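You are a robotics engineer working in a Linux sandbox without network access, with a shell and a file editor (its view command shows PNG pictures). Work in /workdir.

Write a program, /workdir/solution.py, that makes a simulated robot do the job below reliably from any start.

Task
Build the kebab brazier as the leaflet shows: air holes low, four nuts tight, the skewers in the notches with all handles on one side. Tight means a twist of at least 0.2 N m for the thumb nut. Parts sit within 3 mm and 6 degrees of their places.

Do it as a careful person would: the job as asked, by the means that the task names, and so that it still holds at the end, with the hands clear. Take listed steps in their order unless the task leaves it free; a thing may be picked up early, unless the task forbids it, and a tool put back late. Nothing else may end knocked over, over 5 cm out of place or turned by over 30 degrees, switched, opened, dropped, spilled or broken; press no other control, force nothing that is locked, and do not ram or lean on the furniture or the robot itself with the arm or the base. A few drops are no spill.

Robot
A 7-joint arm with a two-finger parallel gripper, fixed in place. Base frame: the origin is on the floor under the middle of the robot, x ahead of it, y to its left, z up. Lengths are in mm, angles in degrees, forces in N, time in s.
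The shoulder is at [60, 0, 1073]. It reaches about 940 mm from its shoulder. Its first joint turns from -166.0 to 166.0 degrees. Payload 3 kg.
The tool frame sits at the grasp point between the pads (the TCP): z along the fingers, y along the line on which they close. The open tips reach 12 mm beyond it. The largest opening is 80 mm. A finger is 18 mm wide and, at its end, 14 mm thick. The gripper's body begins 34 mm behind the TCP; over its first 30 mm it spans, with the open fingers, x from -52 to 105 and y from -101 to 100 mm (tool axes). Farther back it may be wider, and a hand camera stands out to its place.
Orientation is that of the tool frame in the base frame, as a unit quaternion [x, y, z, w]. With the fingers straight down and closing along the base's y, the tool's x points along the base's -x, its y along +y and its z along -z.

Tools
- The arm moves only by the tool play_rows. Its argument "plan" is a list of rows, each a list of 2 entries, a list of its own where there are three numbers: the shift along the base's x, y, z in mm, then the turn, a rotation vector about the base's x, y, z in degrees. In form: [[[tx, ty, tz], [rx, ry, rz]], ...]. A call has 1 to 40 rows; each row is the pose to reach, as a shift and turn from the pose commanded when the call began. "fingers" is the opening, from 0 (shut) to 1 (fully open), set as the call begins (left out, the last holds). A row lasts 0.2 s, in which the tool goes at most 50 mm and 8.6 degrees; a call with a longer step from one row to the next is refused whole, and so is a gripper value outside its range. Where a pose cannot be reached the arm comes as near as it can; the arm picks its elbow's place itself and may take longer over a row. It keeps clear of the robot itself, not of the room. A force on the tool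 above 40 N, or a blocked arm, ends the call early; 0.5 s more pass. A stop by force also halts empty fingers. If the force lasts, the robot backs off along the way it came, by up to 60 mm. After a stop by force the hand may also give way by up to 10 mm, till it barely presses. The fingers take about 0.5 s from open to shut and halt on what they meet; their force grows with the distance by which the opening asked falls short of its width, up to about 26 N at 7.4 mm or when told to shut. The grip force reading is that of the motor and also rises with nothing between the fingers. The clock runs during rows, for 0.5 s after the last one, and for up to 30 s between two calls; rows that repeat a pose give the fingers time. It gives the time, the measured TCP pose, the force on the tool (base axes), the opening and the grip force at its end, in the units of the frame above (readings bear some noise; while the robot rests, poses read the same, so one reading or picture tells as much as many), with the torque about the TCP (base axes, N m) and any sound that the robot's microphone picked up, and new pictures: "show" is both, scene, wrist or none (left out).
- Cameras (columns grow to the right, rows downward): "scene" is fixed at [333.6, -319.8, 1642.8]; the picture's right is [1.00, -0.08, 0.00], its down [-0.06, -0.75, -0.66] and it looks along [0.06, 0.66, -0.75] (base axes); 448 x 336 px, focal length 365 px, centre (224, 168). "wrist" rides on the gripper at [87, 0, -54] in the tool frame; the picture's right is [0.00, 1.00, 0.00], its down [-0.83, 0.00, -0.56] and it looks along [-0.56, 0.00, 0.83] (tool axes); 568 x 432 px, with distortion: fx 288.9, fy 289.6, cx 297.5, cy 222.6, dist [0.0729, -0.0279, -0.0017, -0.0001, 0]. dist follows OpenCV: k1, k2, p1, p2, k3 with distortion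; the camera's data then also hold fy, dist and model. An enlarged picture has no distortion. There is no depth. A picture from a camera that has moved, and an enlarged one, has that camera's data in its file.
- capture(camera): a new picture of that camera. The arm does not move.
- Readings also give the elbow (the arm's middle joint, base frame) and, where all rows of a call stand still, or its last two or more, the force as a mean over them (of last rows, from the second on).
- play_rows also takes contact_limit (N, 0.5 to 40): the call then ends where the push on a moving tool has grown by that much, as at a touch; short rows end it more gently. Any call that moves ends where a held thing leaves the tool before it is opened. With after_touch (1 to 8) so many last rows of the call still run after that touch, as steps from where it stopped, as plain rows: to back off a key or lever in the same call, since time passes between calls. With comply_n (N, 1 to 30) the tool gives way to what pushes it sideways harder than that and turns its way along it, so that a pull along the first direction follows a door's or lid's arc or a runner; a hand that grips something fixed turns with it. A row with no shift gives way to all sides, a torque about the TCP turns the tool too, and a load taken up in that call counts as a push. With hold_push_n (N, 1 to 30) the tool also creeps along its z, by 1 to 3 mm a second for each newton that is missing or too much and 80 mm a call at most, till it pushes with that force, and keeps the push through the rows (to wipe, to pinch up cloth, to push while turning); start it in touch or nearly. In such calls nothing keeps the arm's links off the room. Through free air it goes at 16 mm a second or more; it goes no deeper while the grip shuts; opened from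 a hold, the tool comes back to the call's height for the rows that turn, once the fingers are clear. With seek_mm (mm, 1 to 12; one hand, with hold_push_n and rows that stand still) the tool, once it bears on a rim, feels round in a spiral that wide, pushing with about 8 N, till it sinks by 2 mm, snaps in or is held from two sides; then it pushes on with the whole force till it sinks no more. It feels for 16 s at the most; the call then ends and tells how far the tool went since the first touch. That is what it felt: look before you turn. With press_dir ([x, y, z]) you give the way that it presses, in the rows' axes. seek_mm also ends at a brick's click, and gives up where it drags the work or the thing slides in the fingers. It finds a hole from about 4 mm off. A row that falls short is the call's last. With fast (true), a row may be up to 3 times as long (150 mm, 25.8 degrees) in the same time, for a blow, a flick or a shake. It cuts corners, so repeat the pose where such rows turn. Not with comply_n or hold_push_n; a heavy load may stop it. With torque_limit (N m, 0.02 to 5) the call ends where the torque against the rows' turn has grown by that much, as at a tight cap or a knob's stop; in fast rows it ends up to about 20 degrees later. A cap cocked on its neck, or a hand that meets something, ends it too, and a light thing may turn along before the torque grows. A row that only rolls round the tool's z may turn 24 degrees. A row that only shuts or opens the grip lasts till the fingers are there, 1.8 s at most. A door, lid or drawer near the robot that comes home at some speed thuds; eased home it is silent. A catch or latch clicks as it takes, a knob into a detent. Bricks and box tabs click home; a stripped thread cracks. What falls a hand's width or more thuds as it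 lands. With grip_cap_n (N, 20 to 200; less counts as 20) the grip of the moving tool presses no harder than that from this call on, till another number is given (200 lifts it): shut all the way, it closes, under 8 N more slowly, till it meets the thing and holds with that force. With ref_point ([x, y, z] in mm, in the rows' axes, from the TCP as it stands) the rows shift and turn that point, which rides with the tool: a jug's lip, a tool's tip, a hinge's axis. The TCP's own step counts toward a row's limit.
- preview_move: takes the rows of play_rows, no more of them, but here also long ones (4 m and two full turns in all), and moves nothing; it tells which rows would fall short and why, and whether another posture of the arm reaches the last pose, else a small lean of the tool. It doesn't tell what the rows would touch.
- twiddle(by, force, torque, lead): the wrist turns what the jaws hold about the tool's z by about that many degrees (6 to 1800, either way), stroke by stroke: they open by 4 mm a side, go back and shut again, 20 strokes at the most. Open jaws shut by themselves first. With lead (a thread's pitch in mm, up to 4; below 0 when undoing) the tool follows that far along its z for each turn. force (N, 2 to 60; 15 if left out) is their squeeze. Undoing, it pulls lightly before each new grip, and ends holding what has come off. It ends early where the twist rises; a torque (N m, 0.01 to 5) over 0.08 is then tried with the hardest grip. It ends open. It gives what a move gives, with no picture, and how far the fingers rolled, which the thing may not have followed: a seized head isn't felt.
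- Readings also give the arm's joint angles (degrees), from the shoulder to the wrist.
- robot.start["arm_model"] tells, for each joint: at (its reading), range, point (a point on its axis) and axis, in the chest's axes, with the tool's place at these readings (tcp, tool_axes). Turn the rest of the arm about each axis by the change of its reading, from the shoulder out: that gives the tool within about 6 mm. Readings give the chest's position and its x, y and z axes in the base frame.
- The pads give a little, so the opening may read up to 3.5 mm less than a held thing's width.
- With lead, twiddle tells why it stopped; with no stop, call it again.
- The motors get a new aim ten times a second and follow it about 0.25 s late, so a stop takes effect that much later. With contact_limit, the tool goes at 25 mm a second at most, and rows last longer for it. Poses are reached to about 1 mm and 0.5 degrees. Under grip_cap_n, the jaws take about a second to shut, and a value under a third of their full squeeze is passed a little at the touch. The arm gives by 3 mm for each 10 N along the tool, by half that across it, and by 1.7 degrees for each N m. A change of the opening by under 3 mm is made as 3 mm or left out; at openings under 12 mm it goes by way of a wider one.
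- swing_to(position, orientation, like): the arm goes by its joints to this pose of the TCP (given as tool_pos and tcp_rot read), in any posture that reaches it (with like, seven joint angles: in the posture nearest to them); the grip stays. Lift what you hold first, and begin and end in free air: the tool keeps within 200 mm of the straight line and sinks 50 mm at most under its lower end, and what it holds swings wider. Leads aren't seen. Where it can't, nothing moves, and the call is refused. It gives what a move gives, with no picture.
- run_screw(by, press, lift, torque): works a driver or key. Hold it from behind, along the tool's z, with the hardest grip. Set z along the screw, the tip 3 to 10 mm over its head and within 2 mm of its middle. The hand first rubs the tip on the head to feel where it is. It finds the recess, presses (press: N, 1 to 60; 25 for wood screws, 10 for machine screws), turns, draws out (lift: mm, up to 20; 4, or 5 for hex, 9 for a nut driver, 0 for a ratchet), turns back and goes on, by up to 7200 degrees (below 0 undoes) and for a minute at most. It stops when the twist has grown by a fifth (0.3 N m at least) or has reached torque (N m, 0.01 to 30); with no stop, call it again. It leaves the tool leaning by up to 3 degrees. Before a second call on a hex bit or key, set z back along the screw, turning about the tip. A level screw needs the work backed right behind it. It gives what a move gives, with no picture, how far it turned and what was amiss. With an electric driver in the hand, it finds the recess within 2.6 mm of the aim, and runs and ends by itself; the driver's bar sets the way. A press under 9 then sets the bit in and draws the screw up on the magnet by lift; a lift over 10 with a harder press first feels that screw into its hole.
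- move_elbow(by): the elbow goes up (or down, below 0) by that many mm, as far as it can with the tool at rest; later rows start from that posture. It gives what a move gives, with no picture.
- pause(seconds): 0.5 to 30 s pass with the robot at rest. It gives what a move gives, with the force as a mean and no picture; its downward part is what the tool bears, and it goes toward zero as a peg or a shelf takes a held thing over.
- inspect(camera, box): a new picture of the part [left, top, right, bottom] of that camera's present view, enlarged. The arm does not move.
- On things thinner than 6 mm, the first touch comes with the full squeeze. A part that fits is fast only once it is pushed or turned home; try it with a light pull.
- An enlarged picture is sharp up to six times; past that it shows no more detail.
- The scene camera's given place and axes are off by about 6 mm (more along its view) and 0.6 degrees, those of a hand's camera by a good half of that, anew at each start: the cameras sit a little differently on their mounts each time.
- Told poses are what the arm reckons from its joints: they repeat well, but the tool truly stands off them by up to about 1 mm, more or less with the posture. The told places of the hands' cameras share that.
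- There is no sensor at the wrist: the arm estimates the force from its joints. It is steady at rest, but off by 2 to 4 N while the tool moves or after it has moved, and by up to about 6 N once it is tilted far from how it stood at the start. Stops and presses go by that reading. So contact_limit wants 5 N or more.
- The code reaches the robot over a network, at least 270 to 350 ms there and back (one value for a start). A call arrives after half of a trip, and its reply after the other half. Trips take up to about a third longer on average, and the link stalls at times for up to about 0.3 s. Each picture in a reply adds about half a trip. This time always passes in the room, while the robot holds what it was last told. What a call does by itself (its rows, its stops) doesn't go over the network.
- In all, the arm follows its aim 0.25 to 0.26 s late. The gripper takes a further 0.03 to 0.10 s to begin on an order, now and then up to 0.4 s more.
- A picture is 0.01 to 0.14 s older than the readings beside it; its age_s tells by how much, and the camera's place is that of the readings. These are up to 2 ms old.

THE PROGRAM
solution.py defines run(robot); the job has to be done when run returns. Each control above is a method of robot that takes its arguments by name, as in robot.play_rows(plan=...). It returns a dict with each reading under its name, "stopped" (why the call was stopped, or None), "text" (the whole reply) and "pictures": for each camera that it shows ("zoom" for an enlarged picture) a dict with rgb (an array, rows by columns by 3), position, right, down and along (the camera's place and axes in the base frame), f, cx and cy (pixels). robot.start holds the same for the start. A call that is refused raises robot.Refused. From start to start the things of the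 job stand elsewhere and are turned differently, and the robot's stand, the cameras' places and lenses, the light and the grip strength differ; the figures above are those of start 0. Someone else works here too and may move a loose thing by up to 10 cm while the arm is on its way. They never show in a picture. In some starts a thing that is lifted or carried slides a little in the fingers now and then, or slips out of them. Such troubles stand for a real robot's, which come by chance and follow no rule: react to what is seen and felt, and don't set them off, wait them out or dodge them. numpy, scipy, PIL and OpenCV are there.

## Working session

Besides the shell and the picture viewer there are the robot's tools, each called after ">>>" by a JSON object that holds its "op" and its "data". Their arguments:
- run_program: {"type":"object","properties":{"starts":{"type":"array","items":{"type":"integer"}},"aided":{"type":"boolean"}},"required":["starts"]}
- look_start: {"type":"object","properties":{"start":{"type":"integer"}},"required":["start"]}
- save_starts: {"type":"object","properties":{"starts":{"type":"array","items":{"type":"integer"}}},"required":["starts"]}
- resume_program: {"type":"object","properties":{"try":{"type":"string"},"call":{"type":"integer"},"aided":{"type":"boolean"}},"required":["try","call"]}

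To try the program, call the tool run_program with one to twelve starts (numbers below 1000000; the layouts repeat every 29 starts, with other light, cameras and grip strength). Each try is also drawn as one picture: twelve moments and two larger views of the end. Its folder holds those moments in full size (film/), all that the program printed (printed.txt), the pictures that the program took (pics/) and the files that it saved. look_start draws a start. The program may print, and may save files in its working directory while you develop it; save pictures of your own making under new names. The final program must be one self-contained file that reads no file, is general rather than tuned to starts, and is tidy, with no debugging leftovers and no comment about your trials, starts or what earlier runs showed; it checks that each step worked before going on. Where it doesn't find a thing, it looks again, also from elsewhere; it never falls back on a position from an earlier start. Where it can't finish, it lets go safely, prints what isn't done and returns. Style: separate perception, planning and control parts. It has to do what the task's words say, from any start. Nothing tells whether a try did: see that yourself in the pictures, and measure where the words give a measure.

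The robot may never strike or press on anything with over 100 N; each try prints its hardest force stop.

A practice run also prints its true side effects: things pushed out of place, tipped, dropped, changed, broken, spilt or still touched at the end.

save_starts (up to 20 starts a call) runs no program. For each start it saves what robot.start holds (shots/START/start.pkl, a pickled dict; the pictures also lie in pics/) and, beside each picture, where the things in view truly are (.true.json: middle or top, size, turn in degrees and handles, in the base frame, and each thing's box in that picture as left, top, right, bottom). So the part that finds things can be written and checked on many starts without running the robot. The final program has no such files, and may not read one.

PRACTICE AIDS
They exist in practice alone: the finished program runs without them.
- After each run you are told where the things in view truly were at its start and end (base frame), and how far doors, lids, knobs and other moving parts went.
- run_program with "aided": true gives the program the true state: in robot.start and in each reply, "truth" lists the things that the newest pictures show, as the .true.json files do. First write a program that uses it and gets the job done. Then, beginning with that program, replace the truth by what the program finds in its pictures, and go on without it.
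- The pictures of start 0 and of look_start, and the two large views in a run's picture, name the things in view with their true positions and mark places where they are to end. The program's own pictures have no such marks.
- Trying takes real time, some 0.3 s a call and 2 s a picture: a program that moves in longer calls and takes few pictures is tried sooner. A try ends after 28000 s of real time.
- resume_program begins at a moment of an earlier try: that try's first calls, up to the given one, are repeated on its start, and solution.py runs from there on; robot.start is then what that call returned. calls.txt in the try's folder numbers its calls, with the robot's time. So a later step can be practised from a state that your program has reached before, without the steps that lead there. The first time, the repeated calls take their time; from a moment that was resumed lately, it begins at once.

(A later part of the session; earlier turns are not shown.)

```bash
cd /workdir && cat src/70_arm.py src/80_handler.py src/90_builder.py
```

```text
# ----------------------------------------------------------------------------
# Control: the arm and the gripper
# ----------------------------------------------------------------------------

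class Arm:
    """Moves to absolute poses and keeps the latest readings."""

    FULL_OPENING = 80.0
    ROW_TIME = 0.2
    MOST_ROWS = 40

    def __init__(self, robot):
        self.robot = robot
        self.kinematics = Kinematics(robot.start)
        self.read(robot.start)
        self.aim = self.pose.copy()

    def read(self, reply):
        self.pose = pose(reply["tool_pos"], Rotation.from_quat(reply["tcp_rot"]).as_matrix())
        self.joints = np.array(reply["joint angles"], float)
        self.opening = reply["opening"]
        self.stopped = reply.get("stopped")

    def order(self, control, aim, **arguments):
        try:
            self.read(control(**arguments))
        except self.robot.Refused as refusal:
            raise Setback(f"the robot refused a move: {refusal}") from refusal
        self.aim = self.pose.copy() if self.stopped or aim is None else aim.copy()

    def swing(self, tool):
        """Go by the joints to a pose; row by row along the same way if the robot finds none."""
        joints = self.kinematics.solve(tool)
        try:
            self.order(self.robot.swing_to, tool, position=tool[:3, 3].tolist(), like=joints.tolist(),
                       orientation=Rotation.from_matrix(tool[:3, :3]).as_quat().tolist())
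        except Setback:
            self.trace(self.kinematics.way(self.joints, joints, 2.5)[1:] + [tool])
        if not self.stopped:
            self.order(self.robot.pause, tool, seconds=0.5)

    def play(self, poses, opening=None, **options):
        if opening is not None:
            options["fingers"] = float(np.clip(opening / self.FULL_OPENING, 0, 1))
        plan = [[(row[:3, 3] - self.aim[:3, 3]).tolist(), rotation_between(self.aim, row).tolist()] for row in poses]
        self.order(self.robot.play_rows, poses[-1], plan=plan, **options)

    def trace(self, poses):
        for first in range(0, len(poses), self.MOST_ROWS):
            self.play(poses[first:first + self.MOST_ROWS])
            if self.stopped:
                break

    def slide(self, tool, speed=120.0, **options):
        """Go straight to a pose, easing in and out."""
        rows = max(distance(self.aim, tool) / (speed * self.ROW_TIME), angle(self.aim, tool) / 5.0, 1.0)
        rows = min(int(np.ceil(rows)), self.MOST_ROWS - 1)
        shares = 0.5 - 0.5 * np.cos(np.pi * np.arange(1, rows + 1) / rows)
        self.play([blend(self.aim, tool, share) for share in shares] + [tool], **options)

    def set_opening(self, width):
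        """A stop by force halts the fingers too, so they are told again."""
        for _ in range(3):
            self.play([self.aim] * 4, opening=width)
            if not self.stopped:
                break

    def feel(self, width):
        """Bear down on a rim and feel round for the way in."""
        self.play([self.aim] * 3, hold_push_n=8, seek_mm=width, press_dir=[0, 0, -1])
        self.aim = self.pose.copy()

    def pinch(self):
        """Shut the fingers with their tips pressed on what lies under them."""
        for opening, rows in ((None, 3), (0, 7)):
            self.play([self.aim] * rows, opening, hold_push_n=6, press_dir=[0, 0, -1])
            self.aim = self.pose.copy()

    def twiddle(self, **arguments):
        self.order(self.robot.twiddle, None, **arguments)


class Eye:
    """The camera on the hand."""

    def __init__(self, robot, arm):
        self.robot = robot
        self.arm = arm
        self.lens = View(robot.start["pictures"]["wrist"])
        self.mount = inverse(arm.pose) @ self.lens.told
        self.correction = np.eye(4)
        self.balance = np.ones(3)

    def shoot(self, part=None):
        """A picture, or an enlarged part of it, placed by the tool's own reading."""
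        if part is None:
            picture = self.robot.capture(camera="wrist")["pictures"]["wrist"]
        else:
            picture = self.robot.inspect(camera="wrist", box=part)["pictures"]["zoom"]
        return Shot(dict(picture, position=(self.arm.pose @ self.mount)[:3, 3]), self.arm.pose, self.arm.opening)

    def view(self, shot):
        return View(shot.picture, self.correction, self.balance, finger_solid(shot.opening).at(shot.tool))

    def look(self):
        return self.view(self.shoot())

    def look_closely(self, points, margin=40):
        """A view that is enlarged round some points."""
        whole = self.lens.size
        pixels = self.lens.pixels(transform(inverse(self.arm.pose @ self.mount @ self.correction), points))
        pixels = np.clip(pixels, margin, whole - margin)
        share = np.max((np.ptp(pixels, axis=0) + 2 * margin) / whole)
        if share > 0.85:
            return self.look()
        first = np.clip((pixels.min(0) + pixels.max(0) - whole * share) / 2, 0, whole * (1 - share))
        return self.view(self.shoot(np.r_[first, first + whole * share].astype(int).tolist()))
# ----------------------------------------------------------------------------
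# Control: taking things and setting them down
# ----------------------------------------------------------------------------

class Handler:
    """Carries out plans, and keeps the scene up to date as it does."""

    HOVER = ROD_TOP + 9
    SEEN = 0.35
    SEEN_AGAIN = {GRATE: 0.8, RAIL: 0.8, SKEWER: 0.6}
    SEATED = 4.5
    OFFSETS = [(0, 0), (0, 0), (0, 1.6), (0, -1.6), (2, 0), (-2, 0)]
    SLOT_OFFSETS = [(0, across) for across in (0, 0, 1.4, -1.4, 2.8, -2.8, 4.2, -4.2)]
    TWISTS = (0.3, 0.3, 0.3, 0.3, 0.25, 0.22)

    def __init__(self, arm, eye, planner):
        self.arm = arm
        self.eye = eye
        self.planner = planner
        self.scene = planner.scene
        self.held = None
        self.in_hand = np.eye(4)

    @property
    def load(self):
        return NOTHING if self.held is None else self.held.kind.solid.at(self.in_hand)

    def check_hold(self):
        if self.held is not None:
            self.held.pose = self.arm.pose @ self.in_hand
            if self.arm.opening < 1.0:
                thing, self.held = self.held, None
                thing.fallen = True
                raise Setback(f"the {thing.kind.name} slipped out", thing)

    def slide(self, tool, speed=120.0, **options):
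        self.arm.slide(tool, speed, **options)
        self.check_hold()

    def rise(self):
        if self.planner.aloft(self.arm.aim, self.load)[2, 3] > self.arm.aim[2, 3] + 1:
            if self.held is None and not is_under(self.arm.aim, backed(self.arm.aim, APPROACH)):
                self.slide(backed(self.arm.aim, APPROACH), 60)
            self.slide(self.planner.aloft(self.arm.aim, self.load))

    def travel(self, tool):
        for stop in self.planner.route(self.arm.joints, tool, self.load, self.arm.opening):
            self.arm.swing(stop)
            self.check_hold()
            if self.arm.stopped:
                raise Setback("the arm was stopped on its way")

    def sight(self, thing, search, least=SEEN):
        """Update a thing's pose from a new picture; gives how well it shows."""
        fit = track_standing(self.scene, thing, [self.eye.look()], search)
        if fit.support < max(least, self.SEEN) or fit.count < 15:
            raise Setback(f"the {thing.kind.name} is not where it was", thing)
        self.scene.move(thing, fit.pose)
        return fit.support

    def reach(self, plan):
        """Bring the open fingers round a thing; gives the pose that they are to have there."""
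        thing, grip = plan.thing, plan.grip
        on_thing = inverse(thing.pose) @ plan.pick.tool
        self.travel(self.planner.aloft(backed(plan.pick.tool, APPROACH), thing.kind.solid.at(inverse(grip.tool))))
        support = self.sight(thing, 7)
        self.slide(backed(thing.pose @ on_thing, APPROACH), opening=plan.pick.opening)
        self.sight(thing, 3, 0 if thing.failed_grips else support * self.SEEN_AGAIN.get(thing.kind, 0))
        tool = plan.pick.tool if plan.action is TIGHTEN else thing.pose @ on_thing
        self.slide(backed(tool, APPROACH - 10))
        self.slide(backed(tool, -grip.sink), 40, contact_limit=8)
        if distance(self.arm.pose, tool) > 4:
            raise Setback(f"the hand did not get round the {thing.kind.name}", thing)
        if self.arm.stopped and not grip.sink:
            self.slide(backed(self.arm.aim, 1.5))
        return tool

    def grasp(self, plan):
        tool, width = self.reach(plan), plan.grip.width
        if plan.grip.sink:
            self.arm.pinch()
        else:
            self.arm.set_opening(0)
        if not max(0.6 * width - 0.5, width - 6) < self.arm.opening < width + 2.5:
            self.slide(backed(self.arm.aim, plan.grip.sink))
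            self.arm.set_opening(plan.pick.opening)
            raise Setback(f"the fingers did not close on the {plan.thing.kind.name}", plan.thing)
        miss = transform(inverse(self.arm.pose), tool[:3, 3])
        self.in_hand = shift(miss[0], 0, miss[2]) @ inverse(plan.grip.tool)

    def lift(self, thing):
        self.scene.things.remove(thing)
        self.held, thing.carrier, thing.stand = thing, None, thing.pose
        self.slide(shift(z=22) @ self.arm.aim, 40)
        self.rise()

    def watch_load(self):
        """Take note of how the held thing lies between the pads; gives by how many degrees it has swung."""
        kind, corners = self.held.kind, np.vstack(self.load.corners())
        if kind is SKEWER:
            return 0.0
        if kind in (GRATE, RAIL) or self.arm.opening > 40:
            view = self.eye.look()
        else:
            view = self.eye.look_closely(transform(self.arm.pose, corners[corners[:, 0] > -15] if kind in PLATES else corners))
        fit = track_held(self.scene, self.held, view, self.arm.pose)
        if fit.support < 0.55 or fit.count < 15:
            return 0.0
        before, self.in_hand = self.in_hand, inverse(self.arm.pose) @ fit.pose
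        self.check_hold()
        return rotation_between(before, self.in_hand)[1]

    def watch_carrier(self, carrier, view):
        """Where the base or the rack seems to stand from here."""
        fit = track_carrier(self.scene, carrier, view, self.load.at(self.arm.pose))
        if fit.tried > 60 and fit.support < 0.2:
            raise Setback(f"the {carrier.kind.name} is not where it was", carrier)
        if fit.count < 40 or fit.support < 0.6:
            return carrier.pose
        if distance(fit.pose, carrier.pose) > 1.8 or angle(fit.pose, carrier.pose) > 0.6:
            self.scene.move(carrier, fit.pose)
        return fit.pose

    def hover(self, place, offset):
        """Hold the thing just over a place, moved along and across it; gives the tool's pose down there."""
        tool = place @ inverse(self.in_hand)
        tool = pose(offset[0] * np.cross(UP, place[:3, 1]) + offset[1] * place[:3, 1]) @ tool
        self.slide(shift(z=self.scene.table + self.HOVER - lowest(self.load.at(tool))) @ tool)
        return tool

    def lower(self, tool, push):
        """Go down till the held thing meets something; gives how far over the goal that was."""
        self.slide(shift(z=-2.5) @ tool, 30, contact_limit=push)
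        return self.arm.pose[2, 3] - tool[2, 3]

    def enter(self, tool):
        """Start a plate into its posts. An end that catches only swings it, too lightly to be felt."""
        self.lower(shift(z=WALL - 7) @ tool, 6)
        return self.watch_load()

    def urge(self, tool, reach):
        """Go on from a touch short of a seat; tells whether the thing got there."""
        if self.held.kind not in (POST, RAIL, NUT):
            return self.lower(tool, 11) < reach
        for _ in range(2):
            start = self.arm.pose[2, 3]
            self.arm.feel(3)
            self.check_hold()
            if self.arm.pose[2, 3] - tool[2, 3] < reach or self.arm.pose[2, 3] > start - 2:
                break
        return self.arm.pose[2, 3] - tool[2, 3] < reach

    def insert(self, place, carrier):
        """Lower the held thing to a place, feeling about for the way in."""
        kind, seating, along = self.held.kind, carrier is self.scene.base, 0.0
        reach = self.SEATED + (5.5 if kind in PLATES or seating and kind is NUT else 0)
        for offset in np.array(self.OFFSETS if seating else self.SLOT_OFFSETS if carrier else [(0, 0)]):
            self.hover(place, offset + (along, 0))
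            self.watch_load()
            tool = self.hover(place, offset + (along, 0))
            swing = self.enter(tool) if seating and kind in PLATES else 0.0
            if abs(swing) > 2.5:
                along = -np.sign(swing * tool[:3, 1] @ place[:3, 1])
            elif self.lower(tool, 6) < reach or seating and self.urge(tool, reach):
                return
            self.slide(shift(z=self.scene.table + self.HOVER - lowest(self.load.at(self.arm.aim))) @ self.arm.aim)
        raise Setback(f"the {kind.name} does not go in", *filter(None, [carrier]))

    def deliver(self, hold, carrier):
        thing, place = self.held, hold.frame
        self.travel(self.planner.aloft(hold.tool, self.load))
        if carrier is not None:
            on_carrier, view = inverse(carrier.pose) @ place, self.eye.look()
            if carrier is self.scene.rack:
                on_carrier = in_slot(thing.kind, on_carrier)
            place = self.watch_carrier(carrier, view) @ on_carrier
            if thing.kind in PLATES and carrier is self.scene.base:
                place = track_slots(self.scene, place, view, self.load.at(self.arm.pose))
        self.insert(place, carrier)
        self.release(hold.opening)
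        thing.pose = pose(thing.pose[:3, 3], place[:3, :3]) if thing.kind is NUT else place
        thing.carrier = carrier

    def release(self, opening):
        self.scene.things.append(self.held)
        self.held = None
        self.arm.set_opening(opening)

    def let_go(self):
        """Set the held thing down on whatever lies under it."""
        self.lower(shift(z=self.scene.table - lowest(self.load.at(self.arm.aim))) @ self.arm.aim, 8)
        self.release(self.arm.opening + 12)

    def inspect(self, thing):
        """Check that a thing has stayed where it was let go of."""
        fit = track_standing(self.scene, thing, [self.eye.look()], 6 if thing.kind is SKEWER else 4)
        if fit.support < self.SEEN:
            raise Setback(f"the {thing.kind.name} did not stay in place", thing)
        if thing.carrier is None:
            thing.pose = fit.pose
        elif thing.kind in (GRATE, SKEWER) and distance(fit.pose, thing.pose) > 2.2:
            thing.pose, thing.carrier = fit.pose, None
            raise Setback(f"the {thing.kind.name} lies off its place")

    def transfer(self, plan):
        thing, origin = plan.thing, plan.thing.carrier
        self.grasp(plan)
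        self.lift(thing)
        try:
            self.deliver(plan.place, plan.outcome.carrier)
        except Setback as setback:
            if self.held is not None:
                setback.suspects += (thing,)
                self.deliver(plan.pick, origin)
            raise
        self.rise()
        if plan.action is TURN:
            thing.pose = plan.outcome.pose
        else:
            thing.fallen = False
            self.inspect(thing)

    def tow(self, plan):
        self.grasp(plan)
        start = self.arm.pose
        self.slide(pose((plan.place.tool - plan.pick.tool)[:3, 3]) @ self.arm.aim, 20, contact_limit=20)
        self.scene.move(self.scene.rack, pose((self.arm.pose - start)[:3, 3] * (1, 1, 0)) @ self.scene.rack.pose)
        self.arm.set_opening(plan.place.opening)
        self.rise()

    def tighten(self, plan):
        """Screw a nut down till the twist rises; last with less twist, in case the jaws slip before that."""
        nut = plan.thing
        self.reach(plan)
        seat = min(SEATS[NUT], key=lambda each: distance(self.scene.base.pose @ each, nut.pose))
        lowest_grip = (self.scene.base.pose @ seat @ plan.grip.tool)[2, 3] + 1
        for twist in self.TWISTS:
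            self.arm.twiddle(by=1800, lead=1, torque=twist)
            if "torque" in (self.arm.stopped or ""):
                nut.tight = True
                break
            self.slide(downward((*plan.pick.tool[:2, 3], max(self.arm.pose[2, 3], lowest_grip)), yaw_of(self.arm.pose)), 40)
        nut.pose = self.scene.base.pose @ seat
        self.rise()
        if not nut.tight:
            raise Setback("a nut does not come tight", nut)
        self.inspect(nut)

    def carry_out(self, plan):
        try:
            {TOW: self.tow, TIGHTEN: self.tighten}.get(plan.action, self.transfer)(plan)
        except Setback:
            plan.thing.failed_grips.append(plan.grip)
            raise
# ----------------------------------------------------------------------------
# The job
# ----------------------------------------------------------------------------

class Builder:
    """Works through the leaflet's steps, and looks into whatever goes wrong."""

    PATIENCE = 10
    MOST_MOVES = 40

    def __init__(self, robot):
        self.arm = Arm(robot)
        self.eye = Eye(robot, self.arm)
        self.surveyor = Surveyor(robot, self.arm, self.eye)
        self.scene = self.surveyor.survey()
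        self.planner = Planner(self.arm.kinematics, self.scene)
        self.handler = Handler(self.arm, self.eye, self.planner)
        self.suspects = []

    def look_from(self, tools):
        views = []
        for tool in tools:
            tool = max(tool, self.planner.aloft(tool), key=lambda each: each[2, 3])
            if self.arm.kinematics.solve(tool) is not None:
                self.handler.travel(tool)
                if self.arm.opening < Arm.FULL_OPENING - 2:
                    self.arm.set_opening(Arm.FULL_OPENING)
                views.append(self.eye.look())
        return views

    def look_round(self, place):
        azimuth = self.arm.kinematics.azimuth(place)
        centre = np.r_[place[:2], self.scene.table] - max(self.arm.kinematics.radius(place) - 720, 0) * heading(azimuth)
        return self.look_from(downward(centre + (0, 0, 240) + 20 * heading(azimuth + yaw), azimuth + yaw, 14)
                              for yaw in (345, 270, 180, 95))

    def look_into(self, suspect):
        """Find a thing anew: where it was, else anywhere on the table."""
        review(self.scene, self.look_round(suspect.centre), suspect)
        if self.scene.lost:
            centre = self.scene.base.pose[:3, 3]
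            views = self.look_from(self.surveyor.station_poses(MAIN_STATIONS + SPARE_STATIONS, centre))
            for thing in seek_lost(self.scene, views, centre, 750):
                review(self.scene, self.look_round(thing.centre), thing)

    def clear_hand(self):
        if self.handler.held is not None:
            self.suspects.append(self.handler.held)
            self.handler.let_go()
        self.handler.rise()

    def advance(self, step):
        """Make one move toward the end of a step."""
        self.clear_hand()
        while self.suspects:
            self.look_into(self.suspects[0])
            self.suspects = [thing for thing in self.suspects if thing is not self.suspects[0]]
        if self.planner.is_open(step):
            plan = self.planner.next_move(step)
            if plan is None:
                raise Setback(f"no {step.name} can be taken", *self.scene.loose(step), *self.scene.lost)
            self.handler.carry_out(plan)
            if plan.action is TURN:
                self.suspects.append(plan.thing)

    def do_step(self, step):
        setbacks = 0
        for _ in range(self.MOST_MOVES):
            if not self.suspects and not self.planner.is_open(step):
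                return
            try:
                self.advance(step)
            except Setback as setback:
                self.note(setback)
                setbacks += 1
                if setbacks > self.PATIENCE:
                    raise
        raise Setback(f"the {step.name} takes too many moves")

    def note(self, setback):
        self.suspects += setback.suspects

    def build(self):
        for step in STEPS:
            self.do_step(step)


def run(robot):
    try:
        Builder(robot).build()
    except Setback as setback:
        print("Not done:", setback)
```

```bash
cd /workdir && cat src/45_scene.py src/47_tracking.py src/48_fallen.py src/75_survey.py
```

```text
# ----------------------------------------------------------------------------
# Perception: what stands where on the table
# ----------------------------------------------------------------------------

STOCK = {BASE: 1, GRATE: 1, RAIL: 2, RACK: 1, REST: 1, POST: 4, NUT: 4, LEAFLET: 1, SKEWER: 5}
TABLE_HEIGHTS = (640.0, 860.0)


def nearest_views(views, point, count=5):
    showing = [view for view in views if sample(view.clear(), view.project(point)).item() > 0.5]
    return sorted(showing, key=lambda view: np.linalg.norm(view.position - point))[:count]


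def likeness(views, colour, points):
    """How much some points look like a colour, as a mean over the pictures that show them."""
    shown, alike = np.sum([(sample(view.clear(), view.project(points)).sum(),
                            sample(view.cue(colour.likeness) * view.clear(), view.project(points)).sum())
                           for view in views], axis=0)
    return alike / max(shown, 1e-6)


def break_in_edge(views, frame):
    """How much the gleaming edge along a frame's x fades at the origin, as between two plates."""
    gap, flanks = (transform(frame, box(xs, (-1, 0, 1), [0])) for xs in (spaced(-8, 8, 4), (-40, -32, -24, 24, 32, 40)))
    return likeness(views, GLEAM, flanks) - likeness(views, GLEAM, gap)


def work_centre(picture):
    """Roughly where the job lies, from the red and brass things in the scene camera's picture."""
    rgb = picture["rgb"].reshape(-1, 3).astype(float)
    view = View(picture, balance=1 / np.median(rgb, axis=0))
    pixels = np.argwhere((view.cue(RED.likeness) > 0.5) | (view.cue(BRASS.likeness) > 0.5))[:, ::-1]
    points = view.at_height(pixels, np.mean(TABLE_HEIGHTS) + 20)
    points = points[np.abs(np.linalg.norm(points[:, :2], axis=1) - 650) < 350]
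    if len(points) < 10:
        return None
    crowd = cKDTree(points).query_ball_point(points, 300)
    return np.median(points[max(crowd, key=len)], axis=0)


def find_base(views, centre):
    """The base's pose, which also tells the table's height."""
    found = []
    for height in spaced(*TABLE_HEIGHTS, 20):
        space = ColourSpace(views, (*centre[:2], height), 550, 24, cell=5.0)
        found += space.search(BASE.patches, np.eye(4), BASE.folds, least=0.5)[:1]
    for _, guess in sorted(found, key=lambda entry: -entry[0])[:3]:
        fit = fit_pose(nearest_views(views, guess[:3, 3]), BASE.features, guess, (15, 15, 20, 0, 0, 5), 20)
        if fit.support > 0.3:
            return fit.pose
    return None


class Scene:
    """The things that have been found, those that have been lost, and the ground: the part of the table that they span."""

    def __init__(self, base):
        self.table = base[2, 3]
        self.base = Thing(BASE, base)
        self.things = [self.base]
        self.lost = []
        self.ground = np.zeros((0, 2), np.float32)

    def supposing(self, gone=(), added=()):
        """The scene as it would be after a change."""
        scene = copy(self)
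        scene.things = [thing for thing in self.things if thing not in gone] + list(added)
        return scene

    @property
    def rack(self):
        return self.of_kind(RACK)[0]

    @property
    def top(self):
        """How high over the table the parts reach."""
        return max(np.max(thing.solid.corners(), axis=(0, 1))[2] for thing in self.of_kind(BASE, *STEPS)) - self.table

    def of_kind(self, *kinds):
        return [thing for thing in self.things if thing.kind in kinds]

    def solid(self, *without):
        return Solid.union([thing.solid for thing in self.things if thing not in without])

    def loose(self, *kinds):
        return [thing for thing in self.of_kind(*kinds) if thing.carrier is not self.base]

    def is_over_base(self, thing):
        return bool(np.all(np.abs(transform(inverse(self.base.pose), thing.centre)[:2]) < BASE.size[:2] / 2))

    def riders(self, carrier):
        return [thing for thing in self.things if thing.carrier is carrier]

    def move(self, thing, frame):
        for rider in self.riders(thing):
            rider.pose = frame @ inverse(thing.pose) @ rider.pose
        thing.pose = frame

    def missing(self):
        return [kind for kind, count in STOCK.items() if len(self.of_kind(kind)) < count]

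    def forget(self, thing):
        if thing in self.things:
            self.things.remove(thing)
            thing.stand = thing.pose
        if thing not in self.lost:
            self.lost.append(thing)

    def vacant(self, kind):
        """The seats of a kind that are still empty."""
        seated = [thing.pose for thing in self.of_kind(kind) if thing.carrier is self.base]
        seats = [self.base.pose @ seat for seat in SEATS[kind]]
        return [seat for seat in seats if all(distance(seat, taken) > 15 for taken in seated)]

    def take_stock(self, views):
        """Find the things that are still missing."""
        space = ColourSpace(views, self.base.pose[:3, 3], 750)
        for kind in self.missing():
            for thing in self.discover(kind, space, STOCK[kind] - len(self.of_kind(kind))):
                if kind is RACK:
                    self.things += [Thing(plate, thing.pose @ place, thing) for plate, place in RACK_LOAD]
        feet = np.vstack([thing.skin for thing in self.things])
        self.ground = cv2.convexHull(np.float32(np.vstack([self.ground, feet[feet[:, 2] < self.table + 12, :2]])))[:, 0]

    def discover(self, kind, space, count):
        guesses = [guess for stance in kind.stances for guess in space.search(kind.patches, stance, kind.folds)]
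        found = []
        for _, guess in sorted(guesses, key=lambda entry: -entry[0]):
            if len(found) < count and not self.is_taken(kind, guess):
                fit = self.examine(kind, guess, space.views)
                if fit.support > 0.4 and not self.is_taken(kind, fit.pose):
                    found.append(Thing(kind, fit.pose))
                    self.things.append(found[-1])
        return found

    def is_taken(self, kind, frame):
        """Whether a known thing stands where this one is thought to show its colour."""
        points = transform(frame, kind.patches[0].solid.skin(10.0))
        alike = [thing for thing in self.things if set(thing.kind.colours) & set(kind.colours)]
        taken = self.solid().grown(1) + Solid.union(thing.solid.grown((2, 2, 30)) for thing in alike)
        return taken.contains(points).mean() > 0.3

    def laid(self, frame, stance):
        """A stance on the table, at a pose's place and heading."""
        return level_pose(*frame[:2, 3], self.table, yaw_of(frame)) @ shift(*-stance[:2, 3]) @ stance

    def examine(self, kind, guess, views):
        """The best fit of a thing near a rough guess."""
        middle = pose(kind.patches[0].solid.frames[:, :3, 3].mean(0))
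        views = nearest_views(views, transform(guess, middle[:3, 3]))
        others = self.solid()

        def fit(features, start, spread, search):
            return fit_pose(views, features, start, spread, search, middle, others)

        if kind is SKEWER:
            guess = fit(kind.features[:1], guess, (8, 5, 8, 0, 8, 8), 7).pose
            ways = [guess @ middle @ turn(z=way) @ inverse(middle) for way in (0, 180)]
            resting = [fit(kind.features, self.laid(way @ middle, stance @ middle) @ inverse(middle), (4, 3, 0, 0, 0, 3), 6)
                       for way in ways for stance in kind.stances[:2]]
            free = [fit(kind.features, way @ middle @ turn(y=dip) @ inverse(middle), (3, 2, 3, 0, 6, 3), 6)
                    for way in ways for dip in (-5, 0, 5)]
            fits = resting + [each._replace(count=0.9 * each.count) for each in free
                              if lowest(kind.solid.at(each.pose)) > self.table - 5
                              and all(distance(each.pose, other.pose) > 7 or angle(each.pose, other.pose) > 3.5
                                      for other in resting)]
        elif kind is RACK:
            edges, faces = ([piece for plate, place in RACK_LOAD for piece in placed(place, plate.details[index].shape)]
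                            for index in (0, 1))
            features = [Feature(edges, STEEL), Feature(faces + kind.features[0].shape, WOOD)]
            rough = max((fit(features, guess @ shift(along), (10, 3, 0, 0, 0, 2), 6) for along in (-16, -8, 0, 8, 16)),
                        key=lambda each: each.count).pose
            guess = max(kind.twins(rough), key=lambda twin: break_in_edge(views, twin @ shift(0, -SLOT_PITCH, 65)))
            fits = [fit(features, guess, (3, 3, 0, 0, 0, 1), 3)]
        elif kind is NUT:
            fits = [fit(kind.features, guess @ shift(3 * x, 3 * y), (5, 5, 0, 0, 0, 0), 4) for x, y in CORNERS]
        elif kind is POST:
            fits = [fit(kind.features, guess @ turn(z=yaw), (5, 5, 0, 0, 0, 20), 5) for yaw in (0, 30, 60)]
        elif kind is GRATE:
            bed = [Feature(kind.patches[0].solid.corners(), IRON)]
            rough = max((fit(bed, guess @ shift(along, across), (7, 7, 0, 0, 0, 4), 7)
                         for along, across in product((0, -12, 12), repeat=2)), key=merit).pose
            fits = [fit(kind.features, rough @ shift(along), (3, 3, 0, 0, 0, 1.5), 3) for along in range(-16, 17, 4)]
        elif kind is LEAFLET:
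            fits = [fit(kind.features, guess, (15, 15, 0, 0, 0, 4), 15)]
        else:
            fits = [fit(kind.features, guess @ shift(along), (7, 7, 0, 0, 0, 4), 7) for along in (0, -10, 10, -20, 20)]
        return max(fits, key=lambda each: each.count)
# ----------------------------------------------------------------------------
# Perception: following a known thing from close by
# ----------------------------------------------------------------------------

def track_standing(scene, thing, views, search, held=NOTHING):
    """The fit of a thing that should still be about where it was."""
    kind = thing.kind
    toppled = tilt_of(thing.pose) > 12
    features = kind.marks if toppled else kind.details if scene.is_over_base(thing) else kind.features
    spread = (search, search, 0, 0, 0, {POST: 8.0, NUT: 8.0 * toppled}.get(kind, 1.5))
    pivot, others = inverse(thing.pose) @ pose(thing.centre), (scene.solid(thing) + held).grown(-0.5)
    fits = [fit_pose(views, features, thing.pose, spread, search, pivot, others)]
    for way in range(0, 360, 90) if fits[0].support < 0.7 else ():
        start = pose(0.8 * search * heading(yaw_of(thing.pose) + way)) @ thing.pose
        fits.append(fit_pose(views, features, start, spread, search / 2, pivot, others))
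    return max(fits, key=lambda fit: fit.count * (1.15 if fit is fits[0] else 1))


def track_carrier(scene, carrier, view, held):
    """The base or the rack as it shows from the arm's present posture."""
    search = 3 if carrier is scene.base else 7
    return fit_pose([view], carrier.kind.features, carrier.pose, np.array([1, 1, 0, 0, 0, 0.3]) * search / 3, search,
                    others=scene.solid(carrier) + held)


def track_slots(scene, place, view, held):
    """A plate's place, moved to where its two posts truly stand."""
    posts = sorted(scene.of_kind(POST), key=lambda post: distance(post.pose, place))[:2]
    ends, seen = [], []
    for post in posts:
        ends.append(place @ shift(transform(inverse(place), post.centre)[0]))
        fit = track_standing(scene, post, [view], 2, held)
        trust = fit.count / (fit.count + 8) * (fit.support > 0.5 and distance(fit.pose, ends[-1]) < 4)
        seen.append(blend(ends[-1], fit.pose, trust)[:3, 3])
    skew = bearing(seen[1] - seen[0]) - bearing((ends[1] - ends[0])[:3, 3])
    return level_pose(*np.mean(seen, axis=0), yaw_of(place) + skew)


def track_held(scene, thing, view, tool):
    """The fit of a thing between the pads, where it may have slid and swung."""
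    kind, pivot = thing.kind, inverse(thing.pose) @ tool
    features, others = kind.details, scene.solid()
    if roll_of(pivot) > 45:
        return max((fit_pose([view], kind.marks, tool @ turn(x=roll) @ inverse(pivot), (2, 0.4, 2, 4, 4, 1), 4, pivot, others)
                    for roll in (0, 5, -5, 10, -10)), key=merit)

    def likelihood(fit):
        moved = inverse(tool) @ fit.pose @ pivot
        return fit.support - 0.005 * (distance(moved, np.eye(4)) + angle(moved, np.eye(4)))

    starts = [tool @ shift(x, 0, z) @ turn(y=swing) @ inverse(pivot) for swing in (0, 2.5, -2.5, 5, -5)
              for x, z in ((0, 0), (2, 0), (-2, 0), (4, 0), (-4, 0), (0, 3), (0, 6), (0, 9))]
    rough = max((fit_pose([view], features, start, (1, 0.4, 1, 0.3, 1, 0.3), 1.5, pivot, others) for start in starts),
                key=likelihood)
    return fit_pose([view], features, rough.pose, (3, 0.4, 5, 0.3, 3, 0.3), 0.5, pivot, others)
# ----------------------------------------------------------------------------
# Perception: finding a thing that has fallen or been moved, however it lies
# ----------------------------------------------------------------------------

Fall = namedtuple("Fall", "attitudes variants likenesses")


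def leanings(rolls, pitches):
    return [turn(y=pitch) @ turn(x=roll) for roll, pitch in product(rolls, pitches)]


def slides(*lengths):
    return [shift(length) for length in lengths]


FLIP = leanings((0, 180), [0])
ROLLS = leanings(range(0, 360, 15), [0])
HOLES_HIGH = [shift(z=36) @ turn(x=180)]
RAIL_ROLLS = leanings((0, 20, -20, 45, -45, 90, -90, 124, -124), [0])
NUT_TURNS = FLIP + [turn(z=yaw) @ turn(y=80) for yaw in range(0, 360, 45)]
POST_TURNS = [turn(z=roll) for roll in (0, 30, 60)]
FALLS = {POST: Fall(leanings([0], (0, 40, 70, 90)), POST_TURNS, POST_TURNS),
         LONG_PLATE: Fall(leanings([90], range(0, 41, 5)), ROLLS, slides(0, 22, -22, 44, -44) + HOLES_HIGH),
         SHORT_PLATE: Fall(leanings([90], range(0, 91, 15)), ROLLS, slides(0, 26, -26) + HOLES_HIGH),
         GRATE: Fall(leanings((0, 20, 40), (0, 12, -12, 25, -25)), slides(0, 4, -4), slides(0, 12, -12, 24, -24)),
         RAIL: Fall(leanings([0], (0, 7, 15, 25, 40)), RAIL_ROLLS, RAIL_ROLLS + slides(12, -12, 38, -38, 76, -76)),
         NUT: Fall(FLIP, NUT_TURNS, NUT_TURNS),
         SKEWER: Fall(leanings([0], (0, 15, 35, 60)), [turn(), turn(z=180)], leanings([0], (0, 5, -5, 10, -10)))}


def seek_fallen(scene, kind, space, hints=(), tries=5):
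    """The best free fit of a kind of thing: at the hinted poses, or where its colour shows unaccounted for."""
    fall, others = FALLS[kind], scene.solid().grown(-1)
    middle = kind.patches[0].solid.frames[:, :3, 3].mean(0)
    swing = float(np.clip(1200 / kind.size.max(), 6, 25))
    spread = {NUT: (7, 7, 7, 25, 25, 0), SKEWER: (7, 7, 7, 0, 10, 10)}.get(kind, (7, 7, 7, 15, swing, swing))

    def fit(start, search):
        views = nearest_views(space.views, transform(start, middle))
        found = fit_pose(views, kind.marks, start, spread, search, pose(middle), others)
        skin = transform(found.pose, kind.skin)
        sunk = (skin[:, 2] < scene.table - 6) | others.grown(-2).contains(skin)
        return found if sunk.mean() < 0.1 else found._replace(count=0)

    def best(start, changes, search):
        return max((fit(start @ about(middle, change), search) for change in changes), key=merit)

    hinted = max((fit(hint, 5) for hint in hints), key=merit, default=None)
    fits = [best(hinted.pose, fall.likenesses, 4)] if hinted else []
    guesses = [guess for attitude in fall.attitudes
               for guess in space.search(kind.patches, kind.resting(attitude), 1, 0.2, lifts=14, count=3)]
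    guesses = [guess for _, guess in sorted(guesses, key=lambda entry: -entry[0])]
    for attempt in range(tries):
        if not guesses or attempt and any(each.support > 0.75 and each.count > kind.size.max() for each in fits):
            break
        guess = guesses.pop(0)
        fits.append(best(best(guess, fall.variants, 7).pose, fall.likenesses, 4))
        guesses = [other for other in guesses if distance(other, guess) > 10 or angle(other, guess) > 15]
    return max(fits, key=merit, default=Fit(np.eye(4), 0, 0))


def levelled(kind, frame):
    """A round thing's pose, turned about its own axis till its y lies level."""
    if kind is SKEWER:
        return frame @ turn(x=np.degrees(np.arctan2(-frame[2, 1], frame[2, 2])))
    return frame @ turn(z=np.degrees(np.arctan2(frame[2, 1], frame[2, 0]))) if kind is NUT else frame


def is_seated(kind, frame, seat):
    along, across, up = transform(inverse(seat), transform(frame, kind.middle)) - kind.middle
    raised = NUT_TRAVEL + 5 if kind is NUT else 0
    return (np.hypot(along, across) < (2.5 if kind in (GRATE, SKEWER) else 4) and -4 < up < 3.5 + raised
            and min(angle(frame, twin) for twin in kind.twins(seat)) < (12 if kind in (NUT, POST) else 5))


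def is_slotted(thing, rack):
    skin = transform(inverse(rack.pose), thing.skin)
    foot = skin[skin[:, 2] < RACK.size[2] - 6]
    return len(foot) > 10 and np.abs(wrap(foot[:, 1], SLOT_PITCH)).mean() < 4 and np.abs(foot[:, 1]).max() < 54


def settle(scene, thing, frame, views):
    """Take a lost thing back into the scene at a pose: in a seat, in the rack, on the table or anyhow."""
    kind = thing.kind
    thing.pose, thing.carrier, thing.tight = levelled(kind, frame), None, False
    seats = [seat for seat in scene.vacant(kind) if is_seated(kind, thing.pose, seat)]
    if seats:
        thing.pose, thing.carrier = (pose(frame[:3, 3], seats[0][:3, :3]) if kind is NUT else seats[0]), scene.base
    elif kind in PLATES:
        thing.carrier = scene.rack if is_slotted(thing, scene.rack) else None
        if thing.carrier and tilt_of(frame) < 12:
            thing.pose = shift(z=scene.table + SLOT_FLOOR - frame[2, 3]) @ frame
    elif kind is not SKEWER and tilt_of(frame) < 12 and abs(frame[2, 3] - scene.table) < 5:
        upright = scene.examine(kind, scene.laid(thing.pose, np.eye(4)), views)
        if kind in (NUT, POST) or tilt_of(frame) < 4:
            thing.pose = upright.pose
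    thing.fallen |= kind is not SKEWER and tilt_of(thing.pose) > 12
    scene.lost.remove(thing)
    scene.things.append(thing)


def seek_lost(scene, views, centre, reach):
    """Seek the lost things round a point; gives those that were found."""
    found = []
    for thing in list(scene.lost):
        space = ColourSpace(views, np.r_[centre[:2], scene.table], reach, 140, known=scene.things, quorum=2.5)
        slots = [scene.rack.pose @ slot for kind, slot in RACK_LOAD if kind is thing.kind]
        usual = [place for place in [thing.stand] + scene.vacant(thing.kind) + slots
                 if all(distance(place, other.pose) > 10 for other in scene.of_kind(thing.kind))]
        fit = seek_fallen(scene, thing.kind, space, [thing.pose] + usual)
        plain = max((track_standing(scene, Thing(thing.kind, place), nearest_views(views, place[:3, 3]), 4)
                     for place in usual), key=merit, default=fit)
        if plain.count > 40 and plain.support > max(0.6, fit.support - 0.1):
            fit = plain
        if fit.support > 0.5 and fit.count > 40:
            settle(scene, thing, fit.pose, views)
            found.append(thing)
    return found


def follow_carrier(scene, carrier, views):
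    """Bring the pose of the base, the rack or the skewers' rest up to date."""
    kind = carrier.kind
    fit = track_standing(scene, carrier, nearest_views(views, carrier.centre), 6)
    if fit.tried > 150 and fit.support < 0.45:
        rest = scene.supposing([carrier, *scene.riders(carrier)])
        space = ColourSpace(views, carrier.pose[:3, 3], 260, 30, known=rest.things)
        fits = [track_standing(rest, Thing(kind, guess), nearest_views(views, guess[:3, 3]), 10)
                for _, guess in space.search(kind.patches[:1], np.eye(4), kind.folds, count=3)]
        fit = max([fit] + fits, key=merit)
    if fit.count > 100 and fit.support > 0.35:
        scene.move(carrier, min(kind.twins(fit.pose), key=lambda twin: angle(twin, carrier.pose)))


def review(scene, views, suspect):
    """Find a suspect thing anew, and with it all round it that is no longer as it was."""
    place = suspect.centre
    if suspect.kind in STEPS:
        scene.forget(suspect)
    near = [thing for thing in scene.things if thing.solid.gap(place[:, None]) < 130]
    for thing in near:
        if thing.kind in (BASE, RACK, REST):
            follow_carrier(scene, thing, views)
    for thing in near:
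        if thing.kind in STEPS and (thing.carrier is not scene.base or thing.kind is suspect.kind):
            fit = track_standing(scene, thing, nearest_views(views, thing.centre), 4)
            if fit.tried > 40 and fit.support < {scene.base: 0.35, scene.rack: 0.5, None: 0.65}[thing.carrier]:
                scene.forget(thing)
            elif fit.tried > 40 and thing.carrier is not scene.base:
                thing.pose = fit.pose
    seek_lost(scene, views, place, 330)
# ----------------------------------------------------------------------------
# Control: the first look over the table
# ----------------------------------------------------------------------------

Station = namedtuple("Station", "aside radius yaw pitch")
FIRST_STATIONS = [[Station(aside, 600, 180, 17) for aside in group]
                  for group in ((20, 0, -20), (-45, 45), (70, -70), (-95, 95))]
MAIN_STATIONS = [Station(-46, 610, 180, 17), Station(-20, 480, 180, 25), Station(20, 480, 180, 25),
                 Station(44, 600, 180, 17), Station(24, 720, 335, 22), Station(-24, 720, 335, 22)]
SPARE_STATIONS = [Station(-55, 720, 300, 22), Station(-55, 460, 180, 25), Station(0, 440, 180, 28),
                  Station(55, 460, 180, 25), Station(50, 720, 300, 22), Station(0, 720, 335, 22)]


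class Surveyor:
    """Looks the table over, calibrates the hand's camera and builds the scene."""

    HEIGHT = 330.0

    def __init__(self, robot, arm, eye):
        self.robot = robot
        self.arm = arm
        self.eye = eye
        self.kinematics = arm.kinematics

    def visit(self, tools):
        shots = []
        for tool in tools:
            if self.kinematics.solve(tool) is not None:
                self.arm.swing(tool)
                shots.append(self.eye.shoot())
        return shots

    def station_poses(self, stations, centre):
        middle = self.kinematics.azimuth(centre)
        foot = np.r_[self.kinematics.shoulder[:2], centre[2] + self.HEIGHT]
        return [downward(foot + radius * heading(middle + aside), middle + aside + yaw, pitch)
                for aside, radius, yaw, pitch in stations]

    def seek_base(self):
        centre = work_centre(self.robot.start["pictures"]["scene"])
        if centre is None:
            centre = np.r_[self.arm.pose[:2, 3], np.mean(TABLE_HEIGHTS)]
        shots = []
        for stations in FIRST_STATIONS:
            shots += self.visit(self.station_poses(stations, np.r_[centre[:2], self.kinematics.shoulder[2] - self.HEIGHT]))
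            self.eye.balance = table_balance([shot.picture for shot in shots], centre)
            pads = pad_view(shots, self.eye.balance)
            self.eye.correction = inverse(pads.told) @ pads.pose
            base = find_base([self.eye.view(shot) for shot in shots], centre)
            if base is not None:
                return shots, base
        raise Setback("the base is nowhere to be seen")

    def survey(self):
        if self.arm.opening < Arm.FULL_OPENING - 2:
            self.arm.set_opening(Arm.FULL_OPENING)
        shots, base = self.seek_base()
        centre = base[:3, 3]
        azimuth = self.kinematics.azimuth(centre)
        shots += self.visit(self.station_poses(MAIN_STATIONS, centre))
        shots += self.visit([downward(centre + (0, 0, 255) + 20 * heading(azimuth + yaw), azimuth + yaw, 14)
                             for yaw in (345, 270, 180, 95)])
        self.eye.balance = table_balance([shot.picture for shot in shots], centre)
        views = [self.eye.view(shot) for shot in shots]
        self.eye.correction, base = calibrate(views, pad_view(shots, self.eye.balance), shots[0], base)
        scene = Scene(max(BASE.twins(base), key=lambda twin: twin[:3, 1] @ heading(azimuth)))
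        scene.take_stock(views)
        if scene.missing():
            shots = self.visit(self.station_poses(SPARE_STATIONS, centre))
            scene.take_stock(views + [self.eye.view(shot) for shot in shots])
        return scene
```

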